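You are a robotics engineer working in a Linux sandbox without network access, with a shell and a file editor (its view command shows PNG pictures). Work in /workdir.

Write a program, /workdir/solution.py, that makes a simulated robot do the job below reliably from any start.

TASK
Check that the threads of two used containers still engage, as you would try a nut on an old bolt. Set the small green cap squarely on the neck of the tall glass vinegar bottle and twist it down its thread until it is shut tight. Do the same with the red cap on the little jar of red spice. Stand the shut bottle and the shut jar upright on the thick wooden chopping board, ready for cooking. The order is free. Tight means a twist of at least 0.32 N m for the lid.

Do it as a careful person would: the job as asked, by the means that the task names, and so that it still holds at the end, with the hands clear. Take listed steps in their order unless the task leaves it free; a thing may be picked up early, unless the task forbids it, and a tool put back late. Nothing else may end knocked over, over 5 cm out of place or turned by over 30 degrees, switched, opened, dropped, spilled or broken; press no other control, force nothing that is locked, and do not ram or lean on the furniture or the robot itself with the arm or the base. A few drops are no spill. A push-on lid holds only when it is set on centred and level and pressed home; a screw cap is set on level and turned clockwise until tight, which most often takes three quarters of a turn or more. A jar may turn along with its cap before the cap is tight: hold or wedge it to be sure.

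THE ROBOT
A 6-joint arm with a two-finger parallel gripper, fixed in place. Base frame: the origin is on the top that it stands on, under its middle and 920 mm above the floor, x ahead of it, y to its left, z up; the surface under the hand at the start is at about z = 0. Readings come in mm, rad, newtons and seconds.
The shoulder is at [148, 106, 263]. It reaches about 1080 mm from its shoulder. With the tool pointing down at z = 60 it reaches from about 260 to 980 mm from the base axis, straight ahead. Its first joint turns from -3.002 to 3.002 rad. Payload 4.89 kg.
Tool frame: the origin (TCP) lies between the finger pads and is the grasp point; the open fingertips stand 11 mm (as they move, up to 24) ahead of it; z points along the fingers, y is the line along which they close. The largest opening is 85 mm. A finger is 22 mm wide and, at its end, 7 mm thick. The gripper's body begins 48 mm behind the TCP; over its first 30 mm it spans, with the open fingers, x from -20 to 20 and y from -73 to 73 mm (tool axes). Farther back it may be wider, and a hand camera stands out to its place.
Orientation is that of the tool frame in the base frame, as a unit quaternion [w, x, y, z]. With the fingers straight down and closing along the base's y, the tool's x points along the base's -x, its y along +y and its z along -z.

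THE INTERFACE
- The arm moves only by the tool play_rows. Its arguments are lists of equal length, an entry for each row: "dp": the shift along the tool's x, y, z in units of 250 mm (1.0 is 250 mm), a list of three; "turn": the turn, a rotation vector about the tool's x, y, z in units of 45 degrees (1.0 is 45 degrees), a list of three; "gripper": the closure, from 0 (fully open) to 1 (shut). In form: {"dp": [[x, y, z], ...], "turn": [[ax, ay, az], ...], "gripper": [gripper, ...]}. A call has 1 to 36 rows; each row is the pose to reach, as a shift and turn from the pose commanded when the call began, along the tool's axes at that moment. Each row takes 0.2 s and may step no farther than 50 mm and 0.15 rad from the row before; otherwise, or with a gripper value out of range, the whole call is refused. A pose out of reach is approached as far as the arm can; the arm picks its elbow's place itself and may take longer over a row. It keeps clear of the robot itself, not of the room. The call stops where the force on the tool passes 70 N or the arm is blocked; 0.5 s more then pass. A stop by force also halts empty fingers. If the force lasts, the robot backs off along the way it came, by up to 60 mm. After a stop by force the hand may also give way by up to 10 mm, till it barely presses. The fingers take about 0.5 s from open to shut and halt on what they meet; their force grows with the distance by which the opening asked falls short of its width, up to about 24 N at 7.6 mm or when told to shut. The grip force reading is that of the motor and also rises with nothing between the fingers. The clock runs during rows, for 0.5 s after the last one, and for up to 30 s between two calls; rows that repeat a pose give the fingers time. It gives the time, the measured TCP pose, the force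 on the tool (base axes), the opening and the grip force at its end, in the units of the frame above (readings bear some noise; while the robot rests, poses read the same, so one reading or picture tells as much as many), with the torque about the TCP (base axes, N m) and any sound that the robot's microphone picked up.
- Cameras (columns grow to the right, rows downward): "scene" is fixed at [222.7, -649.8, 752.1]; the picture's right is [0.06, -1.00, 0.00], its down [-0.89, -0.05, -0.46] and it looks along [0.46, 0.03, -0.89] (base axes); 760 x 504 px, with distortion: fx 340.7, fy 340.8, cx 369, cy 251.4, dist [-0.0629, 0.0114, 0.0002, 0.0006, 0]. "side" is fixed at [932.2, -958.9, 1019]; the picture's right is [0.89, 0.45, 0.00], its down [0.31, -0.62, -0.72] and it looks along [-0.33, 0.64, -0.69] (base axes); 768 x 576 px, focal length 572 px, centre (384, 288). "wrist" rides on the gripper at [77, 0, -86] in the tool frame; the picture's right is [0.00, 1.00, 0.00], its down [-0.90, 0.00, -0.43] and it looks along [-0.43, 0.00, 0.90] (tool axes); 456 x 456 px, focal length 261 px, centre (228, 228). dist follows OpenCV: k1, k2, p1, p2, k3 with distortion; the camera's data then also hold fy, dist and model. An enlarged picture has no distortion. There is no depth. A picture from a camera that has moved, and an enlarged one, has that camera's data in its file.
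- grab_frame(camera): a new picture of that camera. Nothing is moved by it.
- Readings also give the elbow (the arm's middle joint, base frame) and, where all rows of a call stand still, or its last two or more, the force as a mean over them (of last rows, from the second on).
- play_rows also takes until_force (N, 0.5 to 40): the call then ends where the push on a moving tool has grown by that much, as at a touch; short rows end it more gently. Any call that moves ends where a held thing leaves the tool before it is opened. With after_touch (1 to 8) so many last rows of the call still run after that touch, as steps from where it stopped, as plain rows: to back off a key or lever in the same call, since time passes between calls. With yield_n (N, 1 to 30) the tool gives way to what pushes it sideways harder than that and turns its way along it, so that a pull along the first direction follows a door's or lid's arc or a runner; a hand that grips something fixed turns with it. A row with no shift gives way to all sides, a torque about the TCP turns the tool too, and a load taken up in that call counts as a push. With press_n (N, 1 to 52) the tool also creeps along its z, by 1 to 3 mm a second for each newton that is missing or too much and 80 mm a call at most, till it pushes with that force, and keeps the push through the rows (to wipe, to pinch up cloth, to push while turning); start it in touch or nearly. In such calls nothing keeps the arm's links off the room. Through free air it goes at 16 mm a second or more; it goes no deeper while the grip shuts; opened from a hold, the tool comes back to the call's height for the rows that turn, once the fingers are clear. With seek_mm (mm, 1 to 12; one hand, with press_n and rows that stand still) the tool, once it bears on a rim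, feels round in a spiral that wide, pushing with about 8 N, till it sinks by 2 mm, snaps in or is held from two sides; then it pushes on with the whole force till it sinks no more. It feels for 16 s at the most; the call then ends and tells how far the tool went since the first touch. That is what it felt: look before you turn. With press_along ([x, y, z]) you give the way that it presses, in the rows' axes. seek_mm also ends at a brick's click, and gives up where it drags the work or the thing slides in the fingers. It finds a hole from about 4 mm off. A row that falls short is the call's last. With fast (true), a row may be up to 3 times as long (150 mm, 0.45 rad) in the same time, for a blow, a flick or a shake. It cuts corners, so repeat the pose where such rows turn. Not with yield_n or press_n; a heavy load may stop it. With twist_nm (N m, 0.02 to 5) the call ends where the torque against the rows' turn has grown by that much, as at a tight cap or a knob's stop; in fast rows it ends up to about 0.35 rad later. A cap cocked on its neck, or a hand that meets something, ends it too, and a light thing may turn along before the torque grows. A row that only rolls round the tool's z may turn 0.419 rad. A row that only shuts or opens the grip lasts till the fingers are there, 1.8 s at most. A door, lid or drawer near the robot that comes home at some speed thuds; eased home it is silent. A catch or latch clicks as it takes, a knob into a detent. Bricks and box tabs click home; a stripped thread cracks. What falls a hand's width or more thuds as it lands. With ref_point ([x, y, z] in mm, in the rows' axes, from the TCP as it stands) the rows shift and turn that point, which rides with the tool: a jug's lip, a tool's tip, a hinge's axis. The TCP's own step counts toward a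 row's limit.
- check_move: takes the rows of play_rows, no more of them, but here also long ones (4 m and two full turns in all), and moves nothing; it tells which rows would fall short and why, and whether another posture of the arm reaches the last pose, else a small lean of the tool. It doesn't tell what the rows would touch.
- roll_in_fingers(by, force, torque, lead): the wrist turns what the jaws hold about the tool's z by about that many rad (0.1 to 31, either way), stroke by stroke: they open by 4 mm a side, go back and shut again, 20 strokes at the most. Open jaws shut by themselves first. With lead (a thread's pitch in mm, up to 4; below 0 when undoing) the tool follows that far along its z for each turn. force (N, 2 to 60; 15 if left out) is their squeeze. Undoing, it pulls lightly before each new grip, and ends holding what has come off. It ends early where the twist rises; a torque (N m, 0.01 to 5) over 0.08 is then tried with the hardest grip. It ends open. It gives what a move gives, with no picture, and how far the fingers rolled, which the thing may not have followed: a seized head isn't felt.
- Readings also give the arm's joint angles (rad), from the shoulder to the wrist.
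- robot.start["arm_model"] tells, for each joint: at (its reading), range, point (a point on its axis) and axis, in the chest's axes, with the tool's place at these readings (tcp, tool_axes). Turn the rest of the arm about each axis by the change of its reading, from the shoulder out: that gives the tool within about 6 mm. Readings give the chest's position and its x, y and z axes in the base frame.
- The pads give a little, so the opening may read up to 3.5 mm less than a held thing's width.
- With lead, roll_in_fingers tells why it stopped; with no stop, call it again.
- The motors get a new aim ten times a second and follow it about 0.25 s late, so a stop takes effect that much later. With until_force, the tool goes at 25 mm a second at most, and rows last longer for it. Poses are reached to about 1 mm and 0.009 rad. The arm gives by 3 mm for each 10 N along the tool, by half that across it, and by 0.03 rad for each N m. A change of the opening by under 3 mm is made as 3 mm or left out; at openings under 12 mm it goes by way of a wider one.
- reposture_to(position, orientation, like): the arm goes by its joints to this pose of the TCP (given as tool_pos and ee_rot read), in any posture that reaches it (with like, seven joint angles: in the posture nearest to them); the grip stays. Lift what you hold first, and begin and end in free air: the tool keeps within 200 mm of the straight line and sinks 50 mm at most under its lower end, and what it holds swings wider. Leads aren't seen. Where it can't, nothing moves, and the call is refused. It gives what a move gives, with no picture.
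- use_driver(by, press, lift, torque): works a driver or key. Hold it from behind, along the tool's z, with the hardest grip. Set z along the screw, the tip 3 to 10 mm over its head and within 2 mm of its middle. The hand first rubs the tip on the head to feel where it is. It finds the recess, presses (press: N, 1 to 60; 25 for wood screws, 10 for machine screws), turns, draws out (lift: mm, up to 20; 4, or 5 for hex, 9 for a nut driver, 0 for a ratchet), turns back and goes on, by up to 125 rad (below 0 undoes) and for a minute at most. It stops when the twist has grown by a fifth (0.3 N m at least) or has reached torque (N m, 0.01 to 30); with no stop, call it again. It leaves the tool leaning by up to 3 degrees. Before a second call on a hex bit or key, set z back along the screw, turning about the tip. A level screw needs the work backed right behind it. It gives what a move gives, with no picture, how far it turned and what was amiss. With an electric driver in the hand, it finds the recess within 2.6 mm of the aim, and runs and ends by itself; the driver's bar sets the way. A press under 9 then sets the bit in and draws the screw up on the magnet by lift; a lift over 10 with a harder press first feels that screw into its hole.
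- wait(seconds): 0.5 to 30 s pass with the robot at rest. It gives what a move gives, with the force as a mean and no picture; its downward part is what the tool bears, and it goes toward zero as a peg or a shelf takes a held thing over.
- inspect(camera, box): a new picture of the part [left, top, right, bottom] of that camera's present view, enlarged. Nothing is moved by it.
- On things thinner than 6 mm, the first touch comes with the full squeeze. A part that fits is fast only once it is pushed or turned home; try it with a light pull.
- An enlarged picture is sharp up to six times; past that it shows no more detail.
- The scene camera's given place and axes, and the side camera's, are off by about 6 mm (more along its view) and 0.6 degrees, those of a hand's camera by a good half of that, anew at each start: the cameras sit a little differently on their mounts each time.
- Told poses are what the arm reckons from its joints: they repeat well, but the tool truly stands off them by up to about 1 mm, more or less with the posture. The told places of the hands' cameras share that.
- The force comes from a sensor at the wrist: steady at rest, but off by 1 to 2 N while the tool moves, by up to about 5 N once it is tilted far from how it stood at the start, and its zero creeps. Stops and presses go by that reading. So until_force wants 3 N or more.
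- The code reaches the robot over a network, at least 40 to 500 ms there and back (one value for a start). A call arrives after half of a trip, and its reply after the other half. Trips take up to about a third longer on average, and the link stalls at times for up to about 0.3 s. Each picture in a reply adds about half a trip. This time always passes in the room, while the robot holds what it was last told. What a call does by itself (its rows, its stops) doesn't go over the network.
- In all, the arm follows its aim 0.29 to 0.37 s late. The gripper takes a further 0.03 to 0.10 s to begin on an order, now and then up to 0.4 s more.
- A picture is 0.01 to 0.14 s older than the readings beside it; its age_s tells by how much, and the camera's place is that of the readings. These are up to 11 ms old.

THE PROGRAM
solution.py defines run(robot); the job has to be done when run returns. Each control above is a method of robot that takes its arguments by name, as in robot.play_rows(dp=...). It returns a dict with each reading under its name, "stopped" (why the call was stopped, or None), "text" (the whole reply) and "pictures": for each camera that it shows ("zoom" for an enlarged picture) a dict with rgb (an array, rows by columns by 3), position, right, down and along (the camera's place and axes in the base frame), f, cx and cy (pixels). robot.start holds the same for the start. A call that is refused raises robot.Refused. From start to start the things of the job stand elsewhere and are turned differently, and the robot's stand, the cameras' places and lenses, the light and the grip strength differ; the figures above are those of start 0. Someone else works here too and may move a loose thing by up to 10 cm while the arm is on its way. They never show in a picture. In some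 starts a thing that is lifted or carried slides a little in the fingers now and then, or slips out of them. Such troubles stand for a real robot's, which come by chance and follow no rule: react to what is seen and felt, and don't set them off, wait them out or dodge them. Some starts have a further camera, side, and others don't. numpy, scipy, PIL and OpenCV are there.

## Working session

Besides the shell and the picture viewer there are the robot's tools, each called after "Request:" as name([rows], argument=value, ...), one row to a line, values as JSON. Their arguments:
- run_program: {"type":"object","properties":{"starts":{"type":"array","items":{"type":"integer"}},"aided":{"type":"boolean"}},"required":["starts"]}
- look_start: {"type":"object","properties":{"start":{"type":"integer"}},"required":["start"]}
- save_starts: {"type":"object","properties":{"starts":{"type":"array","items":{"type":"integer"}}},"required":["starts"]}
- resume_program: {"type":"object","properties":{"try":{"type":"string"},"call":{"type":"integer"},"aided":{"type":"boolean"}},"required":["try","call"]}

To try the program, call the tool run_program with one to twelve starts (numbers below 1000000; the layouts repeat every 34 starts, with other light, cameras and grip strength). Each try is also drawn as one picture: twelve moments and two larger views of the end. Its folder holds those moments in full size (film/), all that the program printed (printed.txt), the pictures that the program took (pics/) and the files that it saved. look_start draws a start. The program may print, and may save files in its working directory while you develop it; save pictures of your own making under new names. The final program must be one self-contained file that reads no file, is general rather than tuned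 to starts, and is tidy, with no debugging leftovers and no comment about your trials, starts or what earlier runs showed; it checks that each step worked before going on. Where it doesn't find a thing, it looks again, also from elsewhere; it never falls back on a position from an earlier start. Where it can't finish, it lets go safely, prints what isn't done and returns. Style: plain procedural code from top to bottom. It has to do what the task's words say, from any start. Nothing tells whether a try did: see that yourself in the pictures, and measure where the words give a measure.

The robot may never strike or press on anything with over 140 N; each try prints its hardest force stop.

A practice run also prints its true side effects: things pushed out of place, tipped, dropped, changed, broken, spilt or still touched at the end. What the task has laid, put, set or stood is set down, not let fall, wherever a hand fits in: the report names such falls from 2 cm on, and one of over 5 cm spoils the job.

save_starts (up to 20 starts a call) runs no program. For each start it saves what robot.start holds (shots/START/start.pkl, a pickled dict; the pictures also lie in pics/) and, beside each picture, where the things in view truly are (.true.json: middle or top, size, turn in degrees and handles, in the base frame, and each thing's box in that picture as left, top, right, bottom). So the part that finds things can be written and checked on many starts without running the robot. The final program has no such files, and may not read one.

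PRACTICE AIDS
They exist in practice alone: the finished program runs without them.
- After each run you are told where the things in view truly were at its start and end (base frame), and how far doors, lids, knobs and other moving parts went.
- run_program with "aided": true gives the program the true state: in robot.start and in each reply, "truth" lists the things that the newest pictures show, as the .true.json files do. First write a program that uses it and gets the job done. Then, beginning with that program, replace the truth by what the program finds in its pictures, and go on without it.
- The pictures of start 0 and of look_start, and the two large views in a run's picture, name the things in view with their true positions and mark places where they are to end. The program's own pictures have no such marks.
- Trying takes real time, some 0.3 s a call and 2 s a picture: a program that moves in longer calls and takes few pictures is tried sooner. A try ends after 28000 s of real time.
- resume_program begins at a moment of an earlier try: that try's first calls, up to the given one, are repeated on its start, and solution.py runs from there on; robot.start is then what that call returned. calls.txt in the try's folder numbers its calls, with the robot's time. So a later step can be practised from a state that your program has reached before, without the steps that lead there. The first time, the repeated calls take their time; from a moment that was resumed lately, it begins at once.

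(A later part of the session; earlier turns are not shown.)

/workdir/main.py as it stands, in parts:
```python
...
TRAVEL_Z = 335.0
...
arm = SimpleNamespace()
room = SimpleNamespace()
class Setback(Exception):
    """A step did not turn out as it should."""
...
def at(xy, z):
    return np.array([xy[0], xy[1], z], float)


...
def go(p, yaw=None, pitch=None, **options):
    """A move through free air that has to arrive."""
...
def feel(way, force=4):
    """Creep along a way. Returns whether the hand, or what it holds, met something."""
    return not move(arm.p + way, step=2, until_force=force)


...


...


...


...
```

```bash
    centres = square_of(xy, reach, max(1.0, reach / 70))
    xy = centres[np.clip(outline_contrast(picture, tint, outline, foot, centres, 1.5), -0.1, 0.2).mean(1).argmax()]
    centres = square_of(xy, 2.1, 0.1)
    smooth = cv2.GaussianBlur(tint, (0, 0), 0.5 * picture["f"] / np.linalg.norm(picture["position"] - at(xy, foot + outline[0][1])))
    xy = centres[outline_contrast(picture, smooth, outline, foot, centres, 0.8).mean(1).argmax()]
    return xy, float((outline_contrast(picture, tint, outline, foot, xy[None], 1.5) > 0.07).mean())


def sight(thing, reach):
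    """Look for a thing within reach of where it is thought to be. Returns its place or None."""
    outline = outline_of(thing)
    aim = at(thing.xy, thing.foot + np.mean([arc[1] for arc in outline]))
    xy, share = fit_outline(take_picture(aim, reach + 28), thing.tint, outline, thing.foot, thing.xy, reach)
    return xy if share > 0.7 else None


def ring_kernel(inner, outer):
    a = np.arange(-14, 15) * CELL
    r = np.hypot(*np.meshgrid(a, a))
    kernel = ((r >= inner) & (r <= outer)).astype(np.float32)
    return kernel / kernel.sum()


def likely_places(pictures, masks, z, kernel):
    """Places, best first, at which the pictures agree on a patch of colour at this height."""
    total, views = np.zeros(GRID_X.shape), np.zeros(GRID_X.shape)
    for picture, mask in zip(pictures, masks):
        seen = in_view(picture, z)
        total += seen * np.sqrt(np.clip(cv2.filter2D(from_above(picture, mask, z), -1, kernel), 0, 1))
        views += seen
    score = np.where((views >= 2) & (GRID_X > 200), total / (views + 0.3), 0) ** 2
    places = []
    while len(places) < 3 and score.max() > 0.2:
        best = np.unravel_index(score.argmax(), score.shape)
        places.append((float(score[best]), np.array([GRID_X[best], GRID_Y[best]])))
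        score[np.hypot(GRID_X - GRID_X[best], GRID_Y - GRID_Y[best]) < 45] = 0
    return places


def blot_out(pictures, masks, xy, radius, bottom, top):
    points = np.array([at(xy + radius * heading(a), z) for a in np.arange(0, 6.28, 0.4) for z in (bottom, top)])
    for picture, mask in zip(pictures, masks):
        if ((points - picture["position"]) @ picture["along"]).min() > 30:
            cv2.fillConvexPoly(mask, cv2.convexHull(np.stack(project(picture, points), 1).astype(np.int32)), 0)


def guess_place(thing, pictures, masks):
    """Keep the likeliest places of a thing, on the table or on the board."""
    if thing is room.bottle and not thing.capped:
        z, kernel = 215, 2.5 * (ring_kernel(9, 18) - ring_kernel(24, 33))
    elif thing is room.jar:
        z, kernel = 90 if thing.capped else 68, ring_kernel(0, 19)
    else:
        r = thing.cap.radius if thing.capped else thing.radius
        z, kernel = thing.height - 8, ring_kernel(0, r - 2) - ring_kernel(r + 7, r + 16)
    found = [(score, xy, foot) for foot in (0.0, BOARD_TOP)
             for score, xy in likely_places(pictures, masks, foot + z, kernel)
             if (board_distance(xy) < 0) == (foot > 0)]
    thing.guesses = [guess[1:] for guess in sorted(found, key=lambda guess: -guess[0])]
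    thing.xy, thing.foot = thing.guesses.pop(0) if thing.guesses else (None, 0.0)


def find_board(pictures):
    """The board's rough place: a rectangle more yellow than what lies round its front half."""
    plan, seen = mosaic(pictures, BOARD_TOP)
    yellow = np.clip(plan[..., 1] - plan[..., 2], 0, 70)
    a = np.arange(-110, 111) * CELL
    x, y = np.meshgrid(a, a)
    best = (0.0, None, None)
    for angle in np.radians(np.arange(-45, 46, 3.0)):
        along, out = x * np.cos(angle) + y * np.sin(angle), y * np.cos(angle) - x * np.sin(angle)
        beyond = np.maximum(np.abs(along) - BOARD_LENGTH / 2, out - BOARD_DEPTH / 2)
        means = []
        for band in ((beyond > -30) & (beyond < 0), (beyond > 0) & (beyond < 30)):
            kernel = (band & (out > 0)).astype(np.float32)
            shown = cv2.filter2D(seen.astype(np.float32), -1, kernel, borderType=cv2.BORDER_CONSTANT)
            means.append(np.where(shown > 0.8 * kernel.sum(), cv2.filter2D(yellow, -1, kernel) / np.maximum(shown, 1), np.nan))
        score = np.nan_to_num(means[0] - means[1])
        cell = np.unravel_index(score.argmax(), score.shape)
        if score[cell] > best[0]:
            best = (score[cell], np.array([GRID_X[cell], GRID_Y[cell]]), angle)
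    if best[0] < 10:
        raise Setback("the chopping board is not in sight")
    room.board = SimpleNamespace(front=best[1] + BOARD_DEPTH / 2 * heading(best[2] + np.pi / 2), angle=best[2])


def by_board(along, out):
    """A point given along the board's front edge and outward from it."""
    board = room.board
    return (board.front + np.multiply.outer(along, heading(board.angle))
            + np.multiply.outer(out, heading(board.angle + np.pi / 2)))


def board_distance(xy):
    d = xy - by_board(0, -BOARD_DEPTH / 2)
    return np.maximum(np.abs(d @ heading(room.board.angle)) - BOARD_LENGTH / 2,
                      np.abs(d @ heading(room.board.angle + np.pi / 2)) - BOARD_DEPTH / 2)


def study_board():
    """Measure the board's front edge from straight above it, and note what lies on the board."""
    travel(at(by_board(0, -95), 400), room.board.angle - np.pi / 2)
    picture = take_picture()
    along, out = np.meshgrid(np.arange(-190.0, 191, 5), np.arange(-40.0, 40, 0.5), indexing="ij")
    light = np.log(cv2.GaussianBlur(picture["rgb"][..., 1].astype(np.float32), (0, 0), 0.8) + 15)
    strip = sample(picture, light, np.dstack([by_board(along, out), np.full_like(along, BOARD_TOP)]))
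    edge = out[0, 4:-4][(strip[:, :-8] - strip[:, 8:]).argmax(1)]
    on_line = np.abs(edge - np.median(edge)) < 15
    for tolerance in (6, 3, 2):
        if on_line.mean() < 0.4:
            raise Setback("the front edge of the board does not show")
        slope, offset = np.polyfit(along[on_line, 0], edge[on_line], 1)
        on_line = np.abs(edge - offset - slope * along[:, 0]) < tolerance
    room.board.front, room.board.angle = by_board(0, offset), room.board.angle + np.arctan(slope)

    plan, seen = mosaic([picture], BOARD_TOP + 20)
    plan = cv2.GaussianBlur(plan, (0, 0), 2.5)
    paleness = (plan[..., 1] + plan[..., 2] / 2) / (plan[..., 0] + 1)
    top = seen & (board_distance(np.dstack([GRID_X, GRID_Y])) < -15)
    foreign = cv2.morphologyEx((top & (paleness > np.median(paleness[top]) + 0.17)).astype(np.uint8),
                               cv2.MORPH_OPEN, np.ones((7, 7)))
    room.clutter = [(np.array([x, y]), 15.0, BOARD_TOP + 60)
                    for x, y, taken in zip(*(a[::4, ::4].ravel() for a in (GRID_X, GRID_Y, foreign))) if taken]


def map_table(pictures):
    """How far each cell of the plan is from the edge of the bare table, which is darker than all else."""
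    plan, seen = mosaic(pictures, 0.0)
    light = cv2.medianBlur(plan[..., 1].astype(np.uint8), 7)
    along = np.arange(-100.0, 200, 5)
    table, board = (np.median(light[cell_of(by_board(along, out))]) for out in (90, -50))
    bare = (seen & (light < 0.62 * table + 0.38 * board) & (GRID_X > 250)).astype(np.uint8)
    bare = cv2.morphologyEx(bare, cv2.MORPH_CLOSE, np.ones((21, 21)))
    room.bare = cv2.distanceTransform(bare, cv2.DIST_L2, 5) * CELL


def survey():
    """Look the whole table over, each time from slightly different places."""
    if not arm.held:
        set_gap(FULL_GAP)
    shift = [(0, 0, 0), (-25, 50, -20), (10, -50, -40)][arm.surveys % 3]
    arm.surveys += 1
    pictures = []
    for place, yaw, pitch in SURVEY:
        go(at(arm.p, max(arm.p[2], TRAVEL_Z))) if arm.p[2] < TRAVEL_Z - 5 and arm.pitch < 0.1 else None
        go(np.add(place, shift), yaw, pitch, hold=1)
        pictures.append(take_picture())
    if room.board is None:
        find_board(pictures)
    map_table(pictures)

    reds = [np.clip((redness(picture["rgb"]) - 0.2) / 0.2, 0, 1) for picture in pictures]
    tints = [greenness(picture["rgb"]) for picture in pictures]
    greens = [np.clip((tint - 0.04) / 0.12, 0, 1) for tint in tints]
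    thin_greens = [np.clip(cv2.morphologyEx(tint, cv2.MORPH_TOPHAT, np.ones((9, 9))) / 0.12, 0, 1) for tint in tints]
    for vessel, cap_masks, masks in ((room.bottle, greens, thin_greens), (room.jar, reds, reds)):
        if vessel.capped:
            masks = cap_masks
        elif vessel.cap is not arm.held:
            guess_place(vessel.cap, pictures, cap_masks)
            if vessel.cap.xy is not None:
                blot_out(pictures, masks, vessel.cap.xy, vessel.cap.radius + 8, vessel.cap.foot, vessel.cap.foot + CAP_HEIGHT)
        guess_place(vessel, pictures, masks)
        if vessel is room.bottle and vessel.xy is not None:
            blot_out(pictures, reds, vessel.xy, vessel.radius + 4, vessel.foot + 30, vessel.foot + 130)


def is_far(thing):
    return np.linalg.norm(thing.xy) > UPRIGHT_REACH


def leaning_pose(thing, back):
    """The pose of a leaning hand this far short of its grip on a far thing."""
    yaw = np.arctan2(thing.xy[1], thing.xy[0] - 60)
    z = 206.0 if thing is room.bottle else thing.grip_z + 3
    return at(thing.xy, thing.foot + z) - orient(yaw, thing.lean)[:, 2] * (back + 5), yaw, thing.lean


def locate(thing, yaw=None):
    """Make sure of a thing's place from a safe height. If it is not there, look round that place
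    from both sides, and then at the other places that the survey offered."""
    while thing.xy is not None:
        for reach, turn in ((30, 0.0), (125, 0.0), (125, np.pi)):
            if is_far(thing):
                place, side, pitch = leaning_pose(thing, (TRAVEL_Z - thing.foot - thing.grip_z) / np.cos(thing.lean) + 40 + 20 * turn)
                travel(place, side, pitch)
            else:
                side = middle_yaw(thing.xy) + 1.5 if yaw is None else yaw
                travel(at(thing.xy, TRAVEL_Z + thing.foot), opposite_yaw(thing.xy, side) if turn else side)
            xy = sight(thing, reach)
            if xy is not None:
                thing.xy = xy
                return
        thing.xy, thing.foot = thing.guesses.pop(0) if thing.guesses else (None, 0.0)
    raise Setback(f"the {thing.name} is not in sight")


def opposite_yaw(xy, yaw):
    middle = middle_yaw(xy)
    return float(np.clip(yaw - np.pi * np.sign(yaw - middle), middle - ROLL, middle + ROLL))


def home_in(thing, z, yaw):
    """Bring the hand to this height and yaw, exactly over a thing. The mean of two views from
    opposite sides is free of the error in the camera's mounting, and their difference shows it."""
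    thought = thing.xy
    locate(thing, opposite_yaw(thing.xy, yaw))
    if np.linalg.norm(thing.xy - thought) > 20:
        raise Moved()
    look_z = z if turning_room(thing, at(thing.xy, z)) > 10 else TRAVEL_Z - 40
    go(at(thing.xy, look_z), hold=1)
    views = []
    for side in (arm.yaw, yaw):
        roll(side)
        views.append((sight(thing, 14), measured()[1][:2, :2]))
        if views[-1][0] is None:
            raise Moved()
    (first, first_axes), (second, second_axes) = views
    error = np.linalg.solve(first_axes - second_axes, first - second)
    if np.linalg.norm(error) > 10:
        raise Setback(f"the two views of the {thing.name} disagree")
    thing.xy = first - first_axes @ error
    arm.camera_place[:2] -= error
    if look_z > z:
        go(at(thing.xy, z), hold=1)
        xy = sight(thing, 14)
        if xy is None or np.linalg.norm(xy - thing.xy) > 6:
            raise Moved()


class Moved(Setback):
    """A thing is no longer where it was seen."""


# ---------------------------------------------------------------- keeping clear

def clearance(places, yaw, pitch=0.0, gap=FULL_GAP, skip=(), load=None):
    """For each place of the TCP, the level distance from the hand, the wrist and a carried thing
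    to the nearest thing in their way. The hand is taken as a set of balls (x, y, z, radius)."""
    places = np.atleast_2d(places)
    finger = gap / 2 + 5
    balls = np.array([(0, side * y, z, r) for side in (-1, 1) for y, z, r in ((finger, 12, 13), (finger + 12, -22, 20), (52, -62, 26))]
                     + [(0, 0, -100, 46), (82, -18, -90, 32), (82, 18, -90, 32), (-45, 0, -100, 25), (0, 0, -242, 55)])
    offsets = balls[:, :3] @ orient(yaw, pitch).T
    ahead = middle_yaw(places.mean(0))
    wrist = [offsets[-1] - at(100 * heading(ahead) + right * heading(ahead + np.pi / 2), 0) for right in (0, 127)]
    centres = places[:, None] + np.vstack([offsets, wrist])
    radii = np.r_[balls[:, 3], 60, 60]
    lows = centres[..., 2] - radii
    if load:
        centres = np.hstack([centres, places[:, None]])
        radii, lows = np.r_[radii, load.radius], np.c_[lows, np.zeros(len(places))]
    gaps = np.where(lows < BOARD_TOP, board_distance(centres[..., :2]) - radii, np.inf).min(1)
    standing = [(t.xy, t.radius, t.foot + t.height) for t in room.things
                if t.xy is not None and t is not arm.held and t is not load and all(t is not s for s in skip)]
    for xy, radius, top in standing + room.clutter:
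        distances = np.linalg.norm(centres[..., :2] - xy, axis=2) - radii - radius
        gaps = np.minimum(gaps, np.where(lows < top + 5, distances, np.inf).min(1))
    return gaps


def turning_room(thing, place):
    return min(clearance(place, yaw, skip=[thing])[0] for yaw in np.arange(0, 2 * np.pi, 0.3))


def best_yaw(thing):
    """The yaw that leaves the most room round the hand as it grips a thing, and that room."""
    yaws = middle_yaw(thing.xy) + np.r_[np.arange(0.3, 2.8, 0.1), np.arange(-0.3, -2.8, -0.1)]
    place = at(thing.xy, thing.foot + thing.grip_z)
    rooms = np.array([min(clearance(place, yaw, gap=thing.width + 22, skip=[thing])[0], 60) for yaw in yaws])
    return yaws[rooms.argmax()], rooms.max()


def route(thing, goal, z, yaw, pitch):
    """The corners of a short, clear way to carry a thing over the table, or None."""
    def narrowest(points):
        line = np.vstack([np.linspace(a, b, int(np.linalg.norm(b - a) / 8) + 2) for a, b in zip(points, points[1:])])
        return clearance(np.c_[line, np.full(len(line), z)], yaw, pitch, thing.width, load=thing).min()

    needed = min(20, narrowest([thing.xy, thing.xy]) - 1, narrowest([goal, goal]) - 1)
    corners = square_of((thing.xy + goal) / 2, 300, 30)
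    corners = corners[(room.bare[cell_of(corners)] > thing.radius) & (np.linalg.norm(corners, axis=1) < max(UPRIGHT_REACH, np.linalg.norm(thing.xy)))]
    corners = sorted(corners, key=lambda c: np.linalg.norm(c - thing.xy) + np.linalg.norm(c - goal))
    for way in [[goal]] + [[corner, goal] for corner in corners]:
        if narrowest([thing.xy] + way) >= needed:
            return way
    return None


def bottle_margin():
    """How much room the bottle leaves for the work on the jar and for picking up the caps."""
    margins = [np.inf]
    for thing in room.things[:3]:
        if thing.xy is not None and thing is not arm.held and thing.foot == 0:
            others = [t for t in room.things if t is not room.bottle]
            place = at(thing.xy, thing.grip_z)
            rooms = [clearance(place, yaw, skip=others)[0] for yaw in np.arange(0, 2 * np.pi, 0.4)]
            margins.append(min(rooms) if thing is room.jar else max(rooms))
    return min(margins)


def free_spots(thing, nearest):
    """Spots on the bare table where a thing is easy to work on, best first."""
    spots = square_of((650, -50), 260, 20)
    reach, edge = np.linalg.norm(spots, axis=1), room.bare[cell_of(spots)]
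    others = [t for t in room.things if t is not thing and t.xy is not None]
    apart = np.min([np.linalg.norm(spots - t.xy, axis=1) for t in others] + [board_distance(spots) + 30], axis=0)
    cost = np.linalg.norm(spots - thing.xy, axis=1) - 4 * np.minimum(edge, 90) - 4 * np.minimum(apart, 170)
    good = (edge > thing.radius + 12) & (apart > 90) & (reach > nearest) & (reach < UPRIGHT_REACH - 30)
    return spots[good][np.argsort(cost[good])]


def lane(vessel):
    """Where along the board's front edge a vessel is best lifted onto it."""
    along = np.arange(-160.0, 161, 10)
    spots = by_board(along, -55)
    taken = [(t.xy, t.radius, 0) for t in room.things if t is not vessel and t.xy is not None] + room.clutter
    free = np.full(len(along), 45.0)
    for out in (-55, 0, 40):
        for xy, radius, _ in taken:
            free = np.minimum(free, np.linalg.norm(by_board(along, out) - xy, axis=1) - radius - vessel.radius)
    preferred = 50 if vessel is room.jar else -50
    score = np.where(spots[:, 0] > 290, free - 0.1 * np.abs(along - preferred), -np.inf)
    if free[score.argmax()] < 10:
        raise Setback("there is no free place on the board")
    return along[score.argmax()]


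# ---------------------------------------------------------------- handling

def close_on(thing):
    set_gap(0)
    gap = arm.reply["finger_gap"]
    if not -7 < gap - thing.width < 4:
        set_gap(thing.width + 22)
        raise Setback(f"the fingers closed to {gap:.0f} mm, not on the {thing.name}")
    arm.held = thing


def take(thing, yaw):
    """Grip a thing from above."""
    set_gap(thing.width + 30)
    home_in(thing, thing.foot + thing.height + 48, yaw)
    set_gap(thing.width + 22)
    place = at(thing.xy, thing.foot + thing.grip_z)
    go_exactly(at(thing.xy, thing.foot + thing.height + 28))
    if feel([0, 0, place[2] - arm.p[2]], force=6):
        raise Setback(f"the fingers met something beside the {thing.name}")
    close_on(thing)


def take_leaning(thing):
    """Grip a far thing with the hand leaning outward."""
    set_gap(FULL_GAP)
    locate(thing)
    for back in (130, 70):
        go(*leaning_pose(thing, back), hold=1)
        xy = sight(thing, 20)
        if xy is None:
            raise Moved()
        thing.xy = xy
    go(*leaning_pose(thing, 0), step=15)
    set_gap(thing.width + 14)
    close_on(thing)


def held_xy():
    return (arm.p + orient(arm.yaw, arm.pitch)[:, 2] * 5)[:2] if arm.pitch > 0.1 else arm.p[:2]


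def touch_down(depth):
    """Lower what is held until it stands, at most this far."""
    if not feel([0, 0, -depth]):
        raise Setback(f"the {arm.held.name} found nothing to stand on")
    arm.held.xy = held_xy()


def release():
    thing, arm.held = arm.held, None
    set_gap(thing.width + 10)
    set_gap(FULL_GAP if thing.height > CAP_HEIGHT else thing.width + 22)


def carry(goal):
    """Carry what is held low over the table and stand it at the goal, still in the fingers."""
    thing = arm.held
    thing.xy = held_xy()
    offset, z = arm.p[:2] - thing.xy, arm.p[2] + HOVER
    way = route(thing, goal, z, arm.yaw, arm.pitch)
    if way is None:
        raise Setback(f"there is no clear way for the {thing.name}")
    go(at(arm.p, z), step=3)
    for corner in way:
        go(at(corner + offset, z), step=20)
    touch_down(HOVER + 5)


def fetch(thing):
    """Move a thing that is too far out, or in the way, to a free spot."""
    if is_far(thing):
        pose = leaning_pose(thing, 0)
    else:
        pose = at(thing.xy, thing.grip_z), best_yaw(thing)[0], 0.0
    for spot in free_spots(thing, 600 if is_far(thing) else 450):
        stands_at, thing.xy = thing.xy, spot
        roomy = thing is not room.bottle or bottle_margin() > 25
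        thing.xy = stands_at
        if roomy and route(thing, spot, pose[0][2] + HOVER, *pose[1:]):
            break
    else:
        raise Setback(f"there is no free spot for the {thing.name}")
    take_leaning(thing) if is_far(thing) else take(thing, pose[1])
    carry(spot)
    release()


def make_room(vessel):
    locate(room.bottle)
    if room.bottle.foot == 0 and bottle_margin() < 15:
        fetch(room.bottle)
    for thing in [vessel] if vessel.capped else [vessel, vessel.cap]:
        if thing.xy is None:
            raise Setback(f"the {thing.name} is not in sight")
        if is_far(thing):
            fetch(thing)


# ---------------------------------------------------------------- the steps of the job

def seat_in_fingers(cap):
    """Where the held cap appears, in the tool's axes."""
    place, axes = measured()
    foot = place[2] - cap.grip_z
    xy, _ = fit_outline(take_picture(at(place, foot + 9), 30), cap.tint, cap.outline, foot, place[:2], 12)
    return axes[:2, :2].T @ (xy - place[:2]) - arm.camera_place[:2]


def put_cap_on(vessel):
    """Set the cap on the neck and run it down the thread until the glass turns along."""
    cap = vessel.cap
    take(cap, best_yaw(cap)[0])
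    seat = seat_in_fingers(cap)
    go(arm.p + [0, 0, 20], step=10)
    shut_z = vessel.foot + vessel.height - CAP_HEIGHT + cap.grip_z
    for _ in range(4):
        try:
            home_in(vessel, vessel.foot + vessel.look_z, middle_yaw(vessel.xy) + ROLL)
        except Moved:
            if is_far(vessel) or bottle_margin() < 10:
                raise
            continue
        if np.linalg.norm(seat_in_fingers(cap) - seat) > 0.7:
            raise Setback(f"the {cap.name} has slid in the fingers")
        go_exactly(at(vessel.xy, shut_z + THREAD_DROP + 16))
        if not feel([0, 0, -22]):
            raise Setback(f"the {cap.name} met no neck")
        if arm.p[2] < shut_z + THREAD_DROP + 4:
            break
    else:
        raise Setback(f"the {cap.name} does not go onto the neck")

    move(hold=3, press_n=vessel.screw_push)
    begin_z = measured()[0][2]
    move(yaw=arm.yaw - 5.2, turn=0.15, press_n=vessel.screw_push)
    sunk = begin_z - measured()[0][2]
    vessel.capped, cap.xy = True, None
    release()
    move(arm.p + [0, 0, 35])
    adopt_measured()
    if sunk < 1:
        print(f"the {cap.name} sank by only {sunk:.1f} mm")


def wedge(jar):
    """Stand the jar against the front of the board."""
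    along = lane(jar)
    take(jar, room.board.angle)
    carry(by_board(along, jar.radius + 14))
    go(arm.p + [0, 0, 2.5])
    if not feel(at(by_board(0, -28) - room.board.front, 0), force=3):
        raise Setback("the jar did not meet the board")
    touch_down(7)
    release()


def tighten(vessel):
    """Press the palm on the cap and turn it until the twist is high again and again."""
    if vessel.wedged:
        wedge(vessel)
        inward, yaw = -heading(room.board.angle + np.pi / 2), room.board.angle - np.pi / 2 + 1.2
        go(arm.p + [0, 0, 12])
        roll(yaw)
    else:
        inward, yaw = np.zeros(2), middle_yaw(vessel.xy) + 1.2
        set_gap(FULL_GAP)
        home_in(vessel, vessel.foot + vessel.height + 48, yaw)
    palm_z = vessel.foot + vessel.height - PALM
    go(at(vessel.xy, palm_z + 16), step=15, hold=2)
    idle_force, idle_twist = np.array(arm.reply["ft_force"]), arm.reply["moment"][2]
    if not feel([0, 0, -22], force=5) or abs(arm.p[2] - palm_z) > 4.5:
        raise Setback(f"the cap of the {vessel.name} is not at the height of a screwed-on cap")

    twists = []
    for _ in range(45):
        force = np.array(arm.reply["ft_force"]) - idle_force
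        bearing = force[2] > PALM_PUSH - 6
        shift = at(inward * np.clip((WEDGE_PUSH + force[:2] @ inward) / 6, -1, 1) * bearing,
                   -np.clip((PALM_PUSH - force[2]) / 3.2, -3, 6))
        if not move(arm.p + shift, yaw=arm.yaw - 0.08 * bearing, turn=0.04, step=3):
            break
        if bearing:
            twists.append(arm.reply["moment"][2] - idle_twist)
        high = np.flatnonzero(np.array(twists) > TIGHT)
        vessel.tight = len(high) >= 4 and high[-1] - high[0] >= (12 if vessel.wedged else 4)
        if vessel.tight or arm.yaw < yaw - 2.5:
            break
    move(arm.p + [0, 0, 40], step=8)
    adopt_measured()
    if not vessel.tight:
        raise Setback(f"the cap of the {vessel.name} is not tight yet")


def stand_on_board(vessel):
    along = lane(vessel)
    take(vessel, room.board.angle - np.pi / 2)
    carry(by_board(along, vessel.radius + 12))
    table_z = arm.p[2]
    go(arm.p + [0, 0, BOARD_TOP + HOVER], step=12)
    if not move(at(by_board(along, -vessel.radius - 22), arm.p[2]), step=5, until_force=5):
        raise Setback(f"the {vessel.name} met something over the board")
    touch_down(HOVER + 5)
    if arm.p[2] < table_z + BOARD_TOP - 15:
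        raise Setback(f"the {vessel.name} is not on the board")
    vessel.foot = BOARD_TOP
    release()
    locate(vessel)


def let_go():
    """Free the hand: glass is stood down where it is, a cap is laid on a free spot."""
    thing = arm.held
    if thing and arm.reply["finger_gap"] < thing.width - 8 or thing and "left the tool" in arm.reply["text"]:
        arm.held = None
        set_gap(thing.width + 22)
    elif thing and thing.height > CAP_HEIGHT:
        feel([0, 0, -BOARD_TOP - 2 * HOVER])
        release()
    elif thing:
        rise()
        survey()
        thing.xy = thing.xy if thing.xy is not None else arm.p[:2]
        spot = free_spots(thing, 400)[0]
        thing.xy, thing.foot = spot, 0.0
        travel(at(spot, thing.grip_z + 15), best_yaw(thing)[0])
        touch_down(25)
        release()
    rise()


def is_done(vessel):
    return vessel.tight and vessel.xy is not None and vessel.foot == BOARD_TOP


def run(robot):
    arm.robot, arm.reply, arm.held = robot, robot.start, None
    arm.closure, arm.surveys, arm.camera_place = 0.0, 0, np.array(CAMERA_PLACE)
    adopt_measured()
    describe_things()

    lost = True
    for vessel in (room.jar, room.bottle):
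        for _ in range(ATTEMPTS):
            try:
                if lost:
                    let_go()
                    survey()
                    study_board()
                    lost = False
                if not is_done(vessel):
                    make_room(vessel)
                    if not vessel.capped:
                        put_cap_on(vessel)
                    if not vessel.tight:
                        tighten(vessel)
                    stand_on_board(vessel)
                break
            except (Setback, robot.Refused) as trouble:
                print(f"Looking again: {trouble or 'something has been moved'}")
                lost = True
    let_go()
    for vessel in (room.jar, room.bottle):
        print(f"The {vessel.name} is {'shut and on the board' if is_done(vessel) else 'NOT done'}.")
E
cat > devtail.py <<'E'

# ======== DEV
import functools, pickle
np.set_printoptions(precision=1, suppress=True, linewidth=220)
DEV = SimpleNamespace(T={}, log=open('log.txt','w'), pics=[])
def L(*a): print(*a, file=DEV.log, flush=True)
def _upd(r):
    for t in r.get('truth', []):
        n = t['name']
        if n == 'lid': n = 'red cap' if max(t['size']) > 35 else 'green cap'
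        DEV.T[n] = t
class _Spy:
    def __init__(s, robot): s.r = robot; s.start = robot.start; s.Refused = robot.Refused; s.n = 0; _upd(robot.start)
    def __getattr__(s, k):
        f = getattr(s.r, k)
        def g(**kw):
            r = f(**kw); s.n += 1; _upd(r)
            if r.get('stopped') and 'as much as was asked' not in r['stopped'] or 'sound' in r.get('text','').lower(): L('   !!', s.n, r['text'][:260].replace('\n',' | '))
            return r
        return g
def _state(v):
    j, l = DEV.T.get(v.name), DEV.T.get(getattr(v, 'cap', v).name)
    if not j or not l: return ''
    s = 'true %s t%d' % (j['centre'], j['tilt'])
    if l is not j: s += ' cap %s t%d rel %d' % (l['centre'], l['tilt'], (l['yaw'] - j['yaw']) % 360)
    return s
def _wrap(name, after):
    f = globals()[name]
    @functools.wraps(f)
    def g(*a, **k):
        try: r = f(*a, **k)
        except Setback as e:
            L(arm.robot.n, name, 'SETBACK', type(e).__name__, e); raise
        s = after(r, *a, **k)
        if s is not None: L(arm.robot.n, name, s)
        return r
    globals()[name] = g
def _err(t): return '%s %s%s' % (t.name[:5], t.xy, '' if t.xy is None or t.name not in DEV.T else ' e%s' % (t.xy - DEV.T[t.name]['centre'][:2]))
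def _fit(r, picture, tint, outline, foot, xy, reach):
    DEV.pics.append((picture, tint.__name__, outline, foot, xy, reach, r, dict(DEV.T)))
    return 'reach %d share %.2f shift %s' % (reach, r[1], r[0] - xy) if r[1] < 0.9 else None
def _likely(r, pictures, masks, z, kernel):
    if not any(p is pictures for p in DEV.surv): DEV.surv.append(pictures)
DEV.surv = []
_wrap('likely_places', _likely)
_wrap('survey', lambda r: ' | '.join(_err(t) + ' +%d' % len(t.guesses) for t in room.things))
_wrap('study_board', lambda r: '%s %.3f clutter %d true %s' % (room.board.front, room.board.angle, len(room.clutter), DEV.T.get('chopping board', {}).get('centre')))
_wrap('fit_outline', _fit)
_wrap('home_in', lambda r, t, z, yaw: '%s cam %s' % (_err(t), arm.camera_place[:2]))
_wrap('seat_in_fingers', lambda r, c: '%s %s' % (r, _state(c)))
_wrap('close_on', lambda r, t: '%s gap %.1f f %.1f p %s %s' % (t.name, arm.reply['finger_gap'], arm.reply['grip_force'], measured()[0], _state(t)))
_wrap('feel', lambda r, *a, **k: '%s %s F %s' % (r, measured()[0], arm.reply['ft_force']))
_wrap('route', lambda r, *a: r and str(r))
for _n in ('put_cap_on', 'tighten', 'stand_on_board', 'fetch', 'wedge'): _wrap(_n, lambda r, v: _state(v) + ' t=%d' % arm.reply['time_s'])
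def _mv(r, *a, **k):
    if k.get('turn') == 0.04 or 'press_n' in k:
        v = min((room.jar, room.bottle), key=lambda t: 1e9 if t.xy is None else np.linalg.norm(t.xy - arm.p[:2]))
        return '  %s yaw %.2f F %s Mz %.2f %s' % (measured()[0], arm.yaw, arm.reply['ft_force'], arm.reply['moment'][2], _state(v)[-16:])
_wrap('move', _mv)
_run = run
def run(robot):
    try: _run(_Spy(robot))
    finally: pickle.dump((DEV.pics, DEV.surv, DEV.T), open('data.pkl', 'wb'))
E
cat > mk <<'E'
#!/bin/bash
cd /workdir; cat main.py devtail.py > solution.py; python -c "import solution"
E
chmod +x mk; ./mk
cat > t9.py <<'E'
from show import *
import main as m
from main import *
np.set_printoptions(precision=1,suppress=True,linewidth=200)
arm.held=None
ims=[]
for s in S:
    D=load(s); pics=[p for p,T in D['survey']]; T=D['close'][-1][2]
    describe_things(); it=iter(pics); arm.surveys=0; arm.p=np.array([0,0,500.]); arm.pitch=0
    m.go=m.set_gap=m.travel=lambda *a,**k:None; m.SURVEY=m.SURVEY[:6]; m.take_picture=lambda *a:next(it)
    survey(); f0=room.board.front.copy(); m.take_picture=lambda *a:pics[0]; study_board()
    c=np.array(T['chopping board']['centre'][:2])+[0,214.5]
    print(s,f0-c,room.board.front-c,'%.3f'%room.board.angle,len(room.clutter),[(t.xy-T[n]['centre'][:2],len(t.guesses)) for t,n in zip(room.things,['red','green','spice jar','vinegar bottle'])],'margin %.0f'%bottle_margin(),lane(room.jar))
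    o=mosaic(pics,0)[0].astype(np.uint8); o[room.bare>0,1]=150; o[room.bare>45,2]=150
    for xy,_,_ in room.clutter: o[cell_of(xy)]=(0,0,255)
    for sp in free_spots(room.bottle,600)[:1]: cv2.circle(o,cell_of(sp)[::-1],11,(255,255,0),1)
    ims.append(o)
sheet(ims,4,(420,350),'v/b.jpg')
E
python t9.py | sed 's/array//g'
```

```text
0 [2. 1.] [2.  2.1] 0.006 204 [(([-1.,  4.]), 1), (([1., 4.]), 0), (([0., 4.]), 0), (([-4., -2.]), 2)] margin 122 40.0
4 [5. 8.] [ 5.  -2.1] 0.001 92 [(([2., 5.]), 1), (([1., 5.]), 0), (([-3.,  6.]), 0), (([1., 6.]), 2)] margin 24 30.0
6 [ 4. 16.] [4.  0.2] -0.000 150 [(([1., 4.]), 1), (([0., 4.]), 2), (([0., 7.]), 0), (([-2.,  2.]), 2)] margin 76 30.0
7 [4. 1.] [ 4.  -3.8] -0.003 88 [(([ 4., -2.]), 1), (([3., 1.]), 1), (([ 1., -1.]), 0), (([ 2., -3.]), 2)] margin -21 30.0
8 [1. 4.] [1. 3.] 0.009 93 [(([ 1., -2.]), 1), (([ 3., -2.]), 0), (([-3.,  0.]), 0), (([-2., -1.]), 0)] margin 115 40.0
10 [15.2  4.7] [14.7 -4.5] 0.003 82 [(([4., 2.]), 1), (([3., 2.]), 0), (([ 1., -4.]), 0), (([4., 0.]), 1)] margin 108 20.0
11 [-5. 10.] [-5.   8.4] 0.001 112 [(([-5.,  1.]), 1), (([-9.,  1.]), 0), (([-9.,  5.]), 0), (([-9.,  0.]), 0)] margin 2 40.0
15 [-3.  7.] [-3.   6.1] 0.007 179 [(([ 0., -2.]), 1), (([2., 1.]), 0), (([-5.,  1.]), 0), (([-2., -4.]), 1)] margin -39 30.0
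16 [-3.  4.] [-3.   3.2] 0.003 129 [(([ 0., -2.]), 1), (([-1., -2.]), 1), (([-4.,  3.]), 0), (([ 0., -3.]), 1)] margin 54 40.0
21 [2. 4.] [2. 1.] 0.004 122 [(([ 2., -2.]), 1), (([ 1., -2.]), 0), (([-2., -2.]), 0), (([-2., -6.]), 2)] margin 117 30.0
22 [ 0. 10.] [0.  3.3] 0.006 240 [(([0., 1.]), 1), (([-1.,  1.]), 1), (([-5.,  3.]), 0), (([-7., -4.]), 3)] margin 25 30.0
31 [-2.  1.] [-2.   0.2] 0.001 126 [(([-5., -2.]), 1), (([-3., -2.]), 1), (([-8., -1.]), 0), (([-2., -5.]), 1)] margin 8 30.0
```

View /workdir/v/b.jpg

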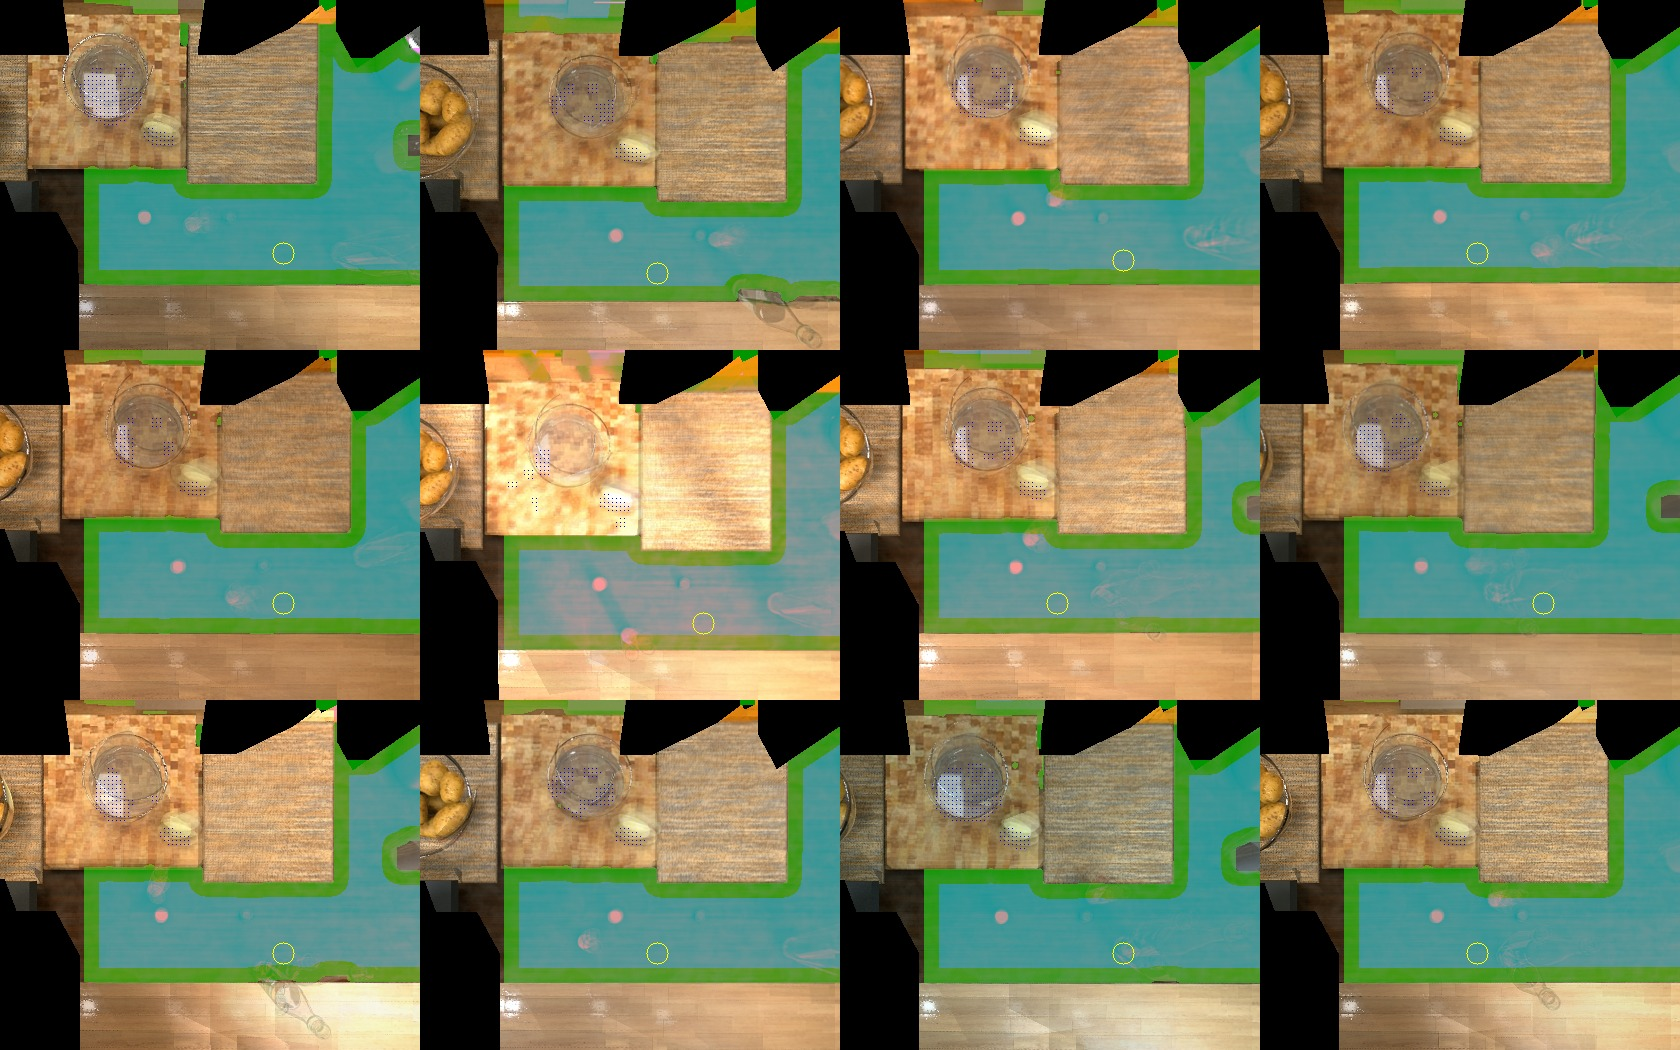

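```bash
cd /workdir; python - <<'E'
s=open('main.py').read()
s=s.replace('''    carry(by_board(along, jar.radius + 14))
    go(arm.p + [0, 0, 2.5])
    if not feel(at(by_board(0, -28) - room.board.front, 0), force=3):
        raise Setback("the jar did not meet the board")
    touch_down(7)
''','''    carry(by_board(along, jar.radius + 18))
    go(arm.p + [0, 0, 2.5])
    if not feel(at(by_board(0, -34) - room.board.front, 0), force=3):
        raise Setback("the jar did not meet the board")
    touch_down(7)
    room.board.front = by_board(0, board_distance(jar.xy) - jar.radius)
''')
s=s.replace('''        go(at(arm.p, max(arm.p[2], TRAVEL_Z))) if arm.p[2] < TRAVEL_Z - 5 and arm.pitch < 0.1 else None
''','')
open('main.py','w').write(s)
E
./mk; cat > lg <<'E'
#!/bin/bash
# lg START [grep pattern] : log of the newest run of that start
d=$(ls -d /workdir/runs/*_start$1 | tail -1); grep -E "${2:-.}" $d/log.txt | sed -E 's/array//g; s/\.0\b//g; s/ +/ /g; s/\[ /[/g' | cut -c1-${3:-200}
E
chmod +x lg
```

```text
(no output)
```

Request:
run_program(starts=[0], aided=true)

```text
start 0: the program ran to its end; ended at 404 s after 264 calls; force stops 0; side effects: none; picture: runs/017_start0/film.png
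truly, at the start (base frame, mm): vinegar bottle middle [1021.0, 5.0, 117.0], turned 128.0 degrees; spice jar middle [573.0, -82.0, 50.0], turned 140.0 degrees; chopping board middle [322.0, -460.0, 20.0], turned 180.0 degrees; peeled potato middle [469.0, -340.0, 63.0], turned -161.0 degrees; lid middle [680.0, -100.0, 9.0], turned 180.0 degrees
truly, at the end (base frame, mm): vinegar bottle middle [291.0, -301.0, 157.0], turned 40.0 degrees; spice jar middle [361.0, -289.0, 90.0], turned -6.0 degrees; chopping board middle [321.0, -461.0, 20.0], turned -180.0 degrees; lid middle [291.0, -301.0, 268.0], turned -18.0 degrees; lid middle [361.0, -289.0, 135.0], turned -133.0 degrees; glass water bowl middle [331.0, -462.0, 83.0], turned -180.0 degrees; peeled potato middle [468.0, -342.0, 63.0], turned -161.0 degrees; potato middle [-5.0, -448.0, 88.0], turned -85.0 degrees; potato middle [-16.0, -375.0, 72.0], turned 136.0 degrees
The spice jar is shut and on the board.
The vinegar bottle is shut and on the board.
```

```bash
cd /workdir; ./lg 0
```

```text
15 survey red c [429. -96.] +0 | green [681. -96.] e[1. 4.] +0 | spice [570. -78.] e[-3. 4.] +0 | vineg [1017. 6.] e[-4. 1.] +0
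17 study_board [321. -241.3] 0.009 clutter 127 true [322, -460, 20]
28 home_in red c [430.1 -100.5] e[0.1 -0.5] cam [74.7 -1.5]
31 feel False [430.3 -100.5 25.4] F [-0.2, -0.3, -0.2]
32 close_on red cap gap 39.2 f 24.2 p [430.3 -100.4 25.4] true [430, -100, 9] t0
33 seat_in_fingers [-75.2 1.2] true [430, -100, 9] t0
40 fit_outline reach 14 share 0.82 shift [0.6 -1.1]
43 home_in spice [573.2 -82.4] e[0.2 -0.4] cam [77.3 -1.8]
44 seat_in_fingers [-75.6 1.4] true [575, -82, 158] t0
49 feel True [573.2 -82.8 114. ] F [-0.1, 0.3, 0.6]
50 move [573.6 -83.1 113.9] yaw 2.48 F [-1.4, 2.1, 12.6] Mz 0.02 98] t0 rel 143
52 move [574.3 -83.5 111.1] yaw -2.72 F [-1.3, -0.3, 14.6] Mz 0.12 95] t0 rel 256
55 put_cap_on true [574, -84, 50] t0 cap [574, -84, 95] t0 rel 257 t=86
65 home_in spice [574.3 -83.4] e[0.3 0.6] cam [74.8 -1.6]
72 feel False [574.9 -83.2 70.6] F [0.1, 0.1, 0.4]
73 close_on spice jar gap 42.8 f 23.6 p [574.9 -83.2 71. ] true [574, -83, 50] t0 cap [574, -83, 95] t0 rel 257
73 route [([360.6, -201.5])]
76 feel True [361.3 -201.5 71.1] F [-0.1, -0.1, 0.3]
78 feel True [361.8 -223.8 73.4] F [0.1, 1.2, -1.9]
79 feel True [362. -223.9 71. ] F [-0.3, 0.5, 0.5]
81 wedge true [361, -224, 50] t0 cap [361, -224, 95] t0 rel 257 t=128
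85 feel True [361.5 -224.1 55.7] F [-0.3, 0.1, 1.7]
86 move [361.9 -224.4 55.2] yaw -0.36 F [-1.6, 3.1, 17.7] Mz 0.00 95] t0 rel 257
87 move [362.1 -224.7 54.9] yaw -0.36 F [-2, 3.9, 33] Mz 0.00 95] t0 rel 257
88 move [362.4 -225. 54.6] yaw -0.36 F [-2.7, 7.4, 50.8] Mz -0.01 95] t0 rel 257
89 move [362.7 -225.3 54.5] yaw -0.44 F [-2.7, 10.2, 55.9] Mz 0.17 95] t0 rel 254
90 move [362.7 -225.7 54.5] yaw -0.52 F [-1.5, 9.6, 50.8] Mz 0.17 95] t1 rel 251
91 move [363. -226.2 54.8] yaw -0.60 F [-1.1, 11.8, 54.6] Mz 0.12 95] t1 rel 250
92 move [363.9 -226.3 54.8] yaw -0.68 F [-0.6, 11.9, 54.2] Mz 0.16 95] t1 rel 249
93 move [364.4 -226.6 54.6] yaw -0.76 F [3.2, 12.4, 54.9] Mz 0.26 95] t1 rel 249
94 move [364.4 -226.4 54.6] yaw -0.84 F [3.5, 12.8, 50.6] Mz 0.26 95] t1 rel 247
95 move [364.7 -226.5 54.5] yaw -0.92 F [3.5, 16.7, 54.8] Mz 0.37 94] t1 rel 243
96 move [365. -226.2 54.5] yaw -1.00 F [4.5, 14.2, 53.9] Mz 0.32 94] t1 rel 242
97 move [365.1 -226.2 54.5] yaw -1.08 F [5.8, 14.6, 54.4] Mz 0.34 94] t0 rel 241
98 move [365.5 -226. 54.5] yaw -1.16 F [6.4, 13.5, 51] Mz 0.33 94] t0 rel 239
99 move [365.4 -226.1 54.5] yaw -1.24 F [8.4, 14.1, 53.2] Mz 0.35 94] t1 rel 239
100 move [365.6 -226.4 54.6] yaw -1.32 F [8.2, 13.6, 53.4] Mz 0.33 94] t0 rel 239
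101 move [365.8 -226.8 54.7] yaw -1.40 F [8.6, 12.5, 53.4] Mz 0.29 94] t1 rel 239
102 move [366.2 -227. 54.8] yaw -1.48 F [8, 12.5, 53.2] Mz 0.36 95] t1 rel 239
103 move [366.4 -226.8 54.7] yaw -1.56 F [8.8, 12.9, 53.4] Mz 0.43 95] t1 rel 238
104 move [366. -226.6 54.6] yaw -1.64 F [9.8, 14.6, 53.8] Mz 0.46 94] t1 rel 235
105 move [366.1 -226.5 54.5] yaw -1.72 F [8.3, 17, 53.8] Mz 0.44 94] t1 rel 233
106 move [366.3 -226.1 54.4] yaw -1.80 F [9.7, 14.3, 52.9] Mz 0.50 94] t1 rel 233
107 move [366.5 -225.9 54.5] yaw -1.88 F [9.3, 14, 52.2] Mz 0.44 94] t1 rel 233
108 move [366.2 -226.1 54.6] yaw -1.96 F [11.3, 14.4, 55.3] Mz 0.41 94] t1 rel 233
109 move [366.1 -226.4 54.7] yaw -2.04 F [7.9, 14, 53] Mz 0.32 94] t1 rel 233
110 move [366.5 -227.2 54.6] yaw -2.12 F [8.3, 12.8, 53.6] Mz 0.29 95] t1 rel 233
111 move [366.6 -227. 54.6] yaw -2.20 F [11.1, 14.4, 53.1] Mz 0.54 95] t1 rel 232
112 move [366.4 -226.9 54.6] yaw -2.28 F [11, 13.4, 52.1] Mz 0.57 95] t1 rel 232
113 move [366.4 -226.9 54.5] yaw -2.36 F [10.6, 14.8, 56.5] Mz 0.57 94] t1 rel 233
114 move [366.4 -226.8 54.5] yaw -2.44 F [10.5, 14.1, 53.2] Mz 0.42 94] t1 rel 233
115 move [366.3 -226.9 54.6] yaw -2.52 F [11, 13.7, 53.3] Mz 0.44 95] t1 rel 233
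116 tighten true [370, -225, 50] t0 cap [370, -225, 95] t0 rel 233 t=175
124 fit_outline reach 14 share 0.78 shift [0.4 3.9]
127 home_in spice [370.4 -225.1] e[0.4 -0.1] cam [74.6 -1.5]
134 feel False [370.1 -225.1 70.3] F [-0.1, 0, 0.5]
135 close_on spice jar gap 42.8 f 23.6 p [370.2 -225.1 70.5] true [370, -225, 50] t0 cap [370, -225, 95] t0 rel 233
135 route [([360.7, -211.9])]
138 feel True [360.8 -211.7 70.7] F [0.2, -0.5, -0.3]
141 feel True [361.7 -289.2 110.5] F [0.2, 0.6, 0.6]
146 stand_on_board true [361, -289, 90] t0 cap [361, -289, 135] t0 rel 233 t=228
148 route [([850., 10.])]
155 fit_outline reach 20 share 0.89 shift [3.4 0.3]
158 close_on vinegar bottle gap 26 f 24.1 p [1023.3 5.6 210. ] true [1021, 5, 117] t0 cap [680, -100, 9] t0 rel 52
158 route [([850., 10.])]
163 feel True [846.6 10.2 210.2] F [0.9, -0.4, -5.6]
165 fetch true [843, 12, 117] t0 cap [680, -100, 9] t0 rel 52 t=253
176 home_in green [680.1 -100.4] e[0.1 -0.4] cam [74.9 -1.6]
180 feel False [679.7 -100.7 25.2] F [-0.1, 0.4, 0.3]
181 close_on green cap gap 31.1 f 23.9 p [679.7 -100.7 25.2] true [680, -101, 9] t0
182 seat_in_fingers [-76.1 1.5] true [680, -101, 9] t0
192 home_in vineg [842.9 11.7] e[-0.1 -0.3] cam [75.1 -1.6]
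193 seat_in_fingers [-76.1 1.5] true [842, 13, 279] t0
197 feel True [843.1 11.7 246.7] F [0.1, -0.9, 1.3]
198 move [843.4 11.5 246.6] yaw 2.74 F [-0.9, 0.1, 7.9] Mz 0.03 31] t0 rel 212
200 move [843.7 11.3 243.8] yaw -2.46 F [-0.7, -0.4, 10] Mz 0.18 28] t0 rel 315
203 put_cap_on true [843, 11, 117] t0 cap [843, 11, 228] t0 rel 316 t=312
213 home_in vineg [843.6 11.1] e[0.6 0.1] cam [73.1 -1.7]
215 feel True [843.9 10.9 188.5] F [-1, -0.4, 1.4]
216 move [844.6 10.7 188.4] yaw 1.04 F [-2.4, 0.1, 11.2] Mz 0.00 28] t0 rel 316
217 move [845.1 11. 188.2] yaw 1.04 F [-3.9, -0.8, 21.8] Mz 0.01 28] t0 rel 316
218 move [846.1 11. 188.3] yaw 1.04 F [-4.6, -0.6, 32.8] Mz 0.00 28] t0 rel 316
219 move [846.9 10.8 188.2] yaw 1.04 F [-5.9, -0.1, 43.5] Mz -0.01 28] t0 rel 316
220 move [846.6 10.9 188.1] yaw 1.04 F [-6.9, -0.2, 49] Mz -0.01 28] t0 rel 316
221 move [846.5 11. 188. ] yaw 0.96 F [-7.1, 0.4, 51] Mz 0.21 28] t0 rel 312
222 move [846.7 11.2 187.9] yaw 0.88 F [-6.6, 2.6, 52.5] Mz 0.24 28] t0 rel 311
223 move [847.7 12.1 187.9] yaw 0.80 F [-5.8, 4.4, 52.3] Mz 0.20 28] t0 rel 311
224 move [848. 12.3 187.7] yaw 0.72 F [-0.6, 4.9, 51.3] Mz 0.23 28] t0 rel 311
225 move [848.2 12.4 187.8] yaw 0.64 F [-1.6, 5.5, 53.6] Mz 0.33 28] t0 rel 306
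226 move [848.5 12.3 187.7] yaw 0.56 F [-2, 4.7, 53.7] Mz 0.32 27] t0 rel 303
227 move [848.7 11.7 187.7] yaw 0.48 F [1, 3.7, 53.2] Mz 0.31 27] t0 rel 302
228 move [849.1 10.6 187.7] yaw 0.40 F [1.7, 1.5, 52.5] Mz 0.43 27] t0 rel 301
229 move [848.9 10. 187.6] yaw 0.32 F [1.4, -0.7, 52.8] Mz 0.42 27] t0 rel 302
230 move [848.2 9.7 187.5] yaw 0.24 F [-2.9, -2.5, 53.6] Mz 0.53 27] t0 rel 301
231 move [848.5 10.4 187.6] yaw 0.16 F [-3.3, 0, 53.6] Mz 0.54 27] t0 rel 302
232 move [848.6 10.4 187.6] yaw 0.08 F [-1.5, -0.1, 53.2] Mz 0.66 27] t0 rel 302
233 move [848.4 10.2 187.6] yaw 0.00 F [-0.8, -0.1, 55.1] Mz 0.66 27] t0 rel 301
234 move [848.7 10.5 187.6] yaw -0.08 F [-2.1, -0.2, 53.2] Mz 0.60 27] t0 rel 301
235 tighten true [847, 11, 117] t0 cap [847, 11, 228] t0 rel 302 t=353
245 home_in vineg [847.4 10.9] e[0.4 -0.1] cam [73.5 -1.7]
248 feel False [847.9 11.1 228.2] F [-0.4, -0.1, 0.8]
249 close_on vinegar bottle gap 31.1 f 24.2 p [847.8 11.1 228.6] true [847, 11, 117] t0 cap [847, 11, 228] t0 rel 302
249 route [([290.6, -201. ])]
256 feel True [291. -200.6 228.5] F [-0.5, 0.5, -6.6]
259 feel True [290.8 -301.2 268.6] F [-0.3, 0.2, -6]
264 stand_on_board true [291, -301, 157] t0 cap [291, -301, 268] t0 rel 302 t=403
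```

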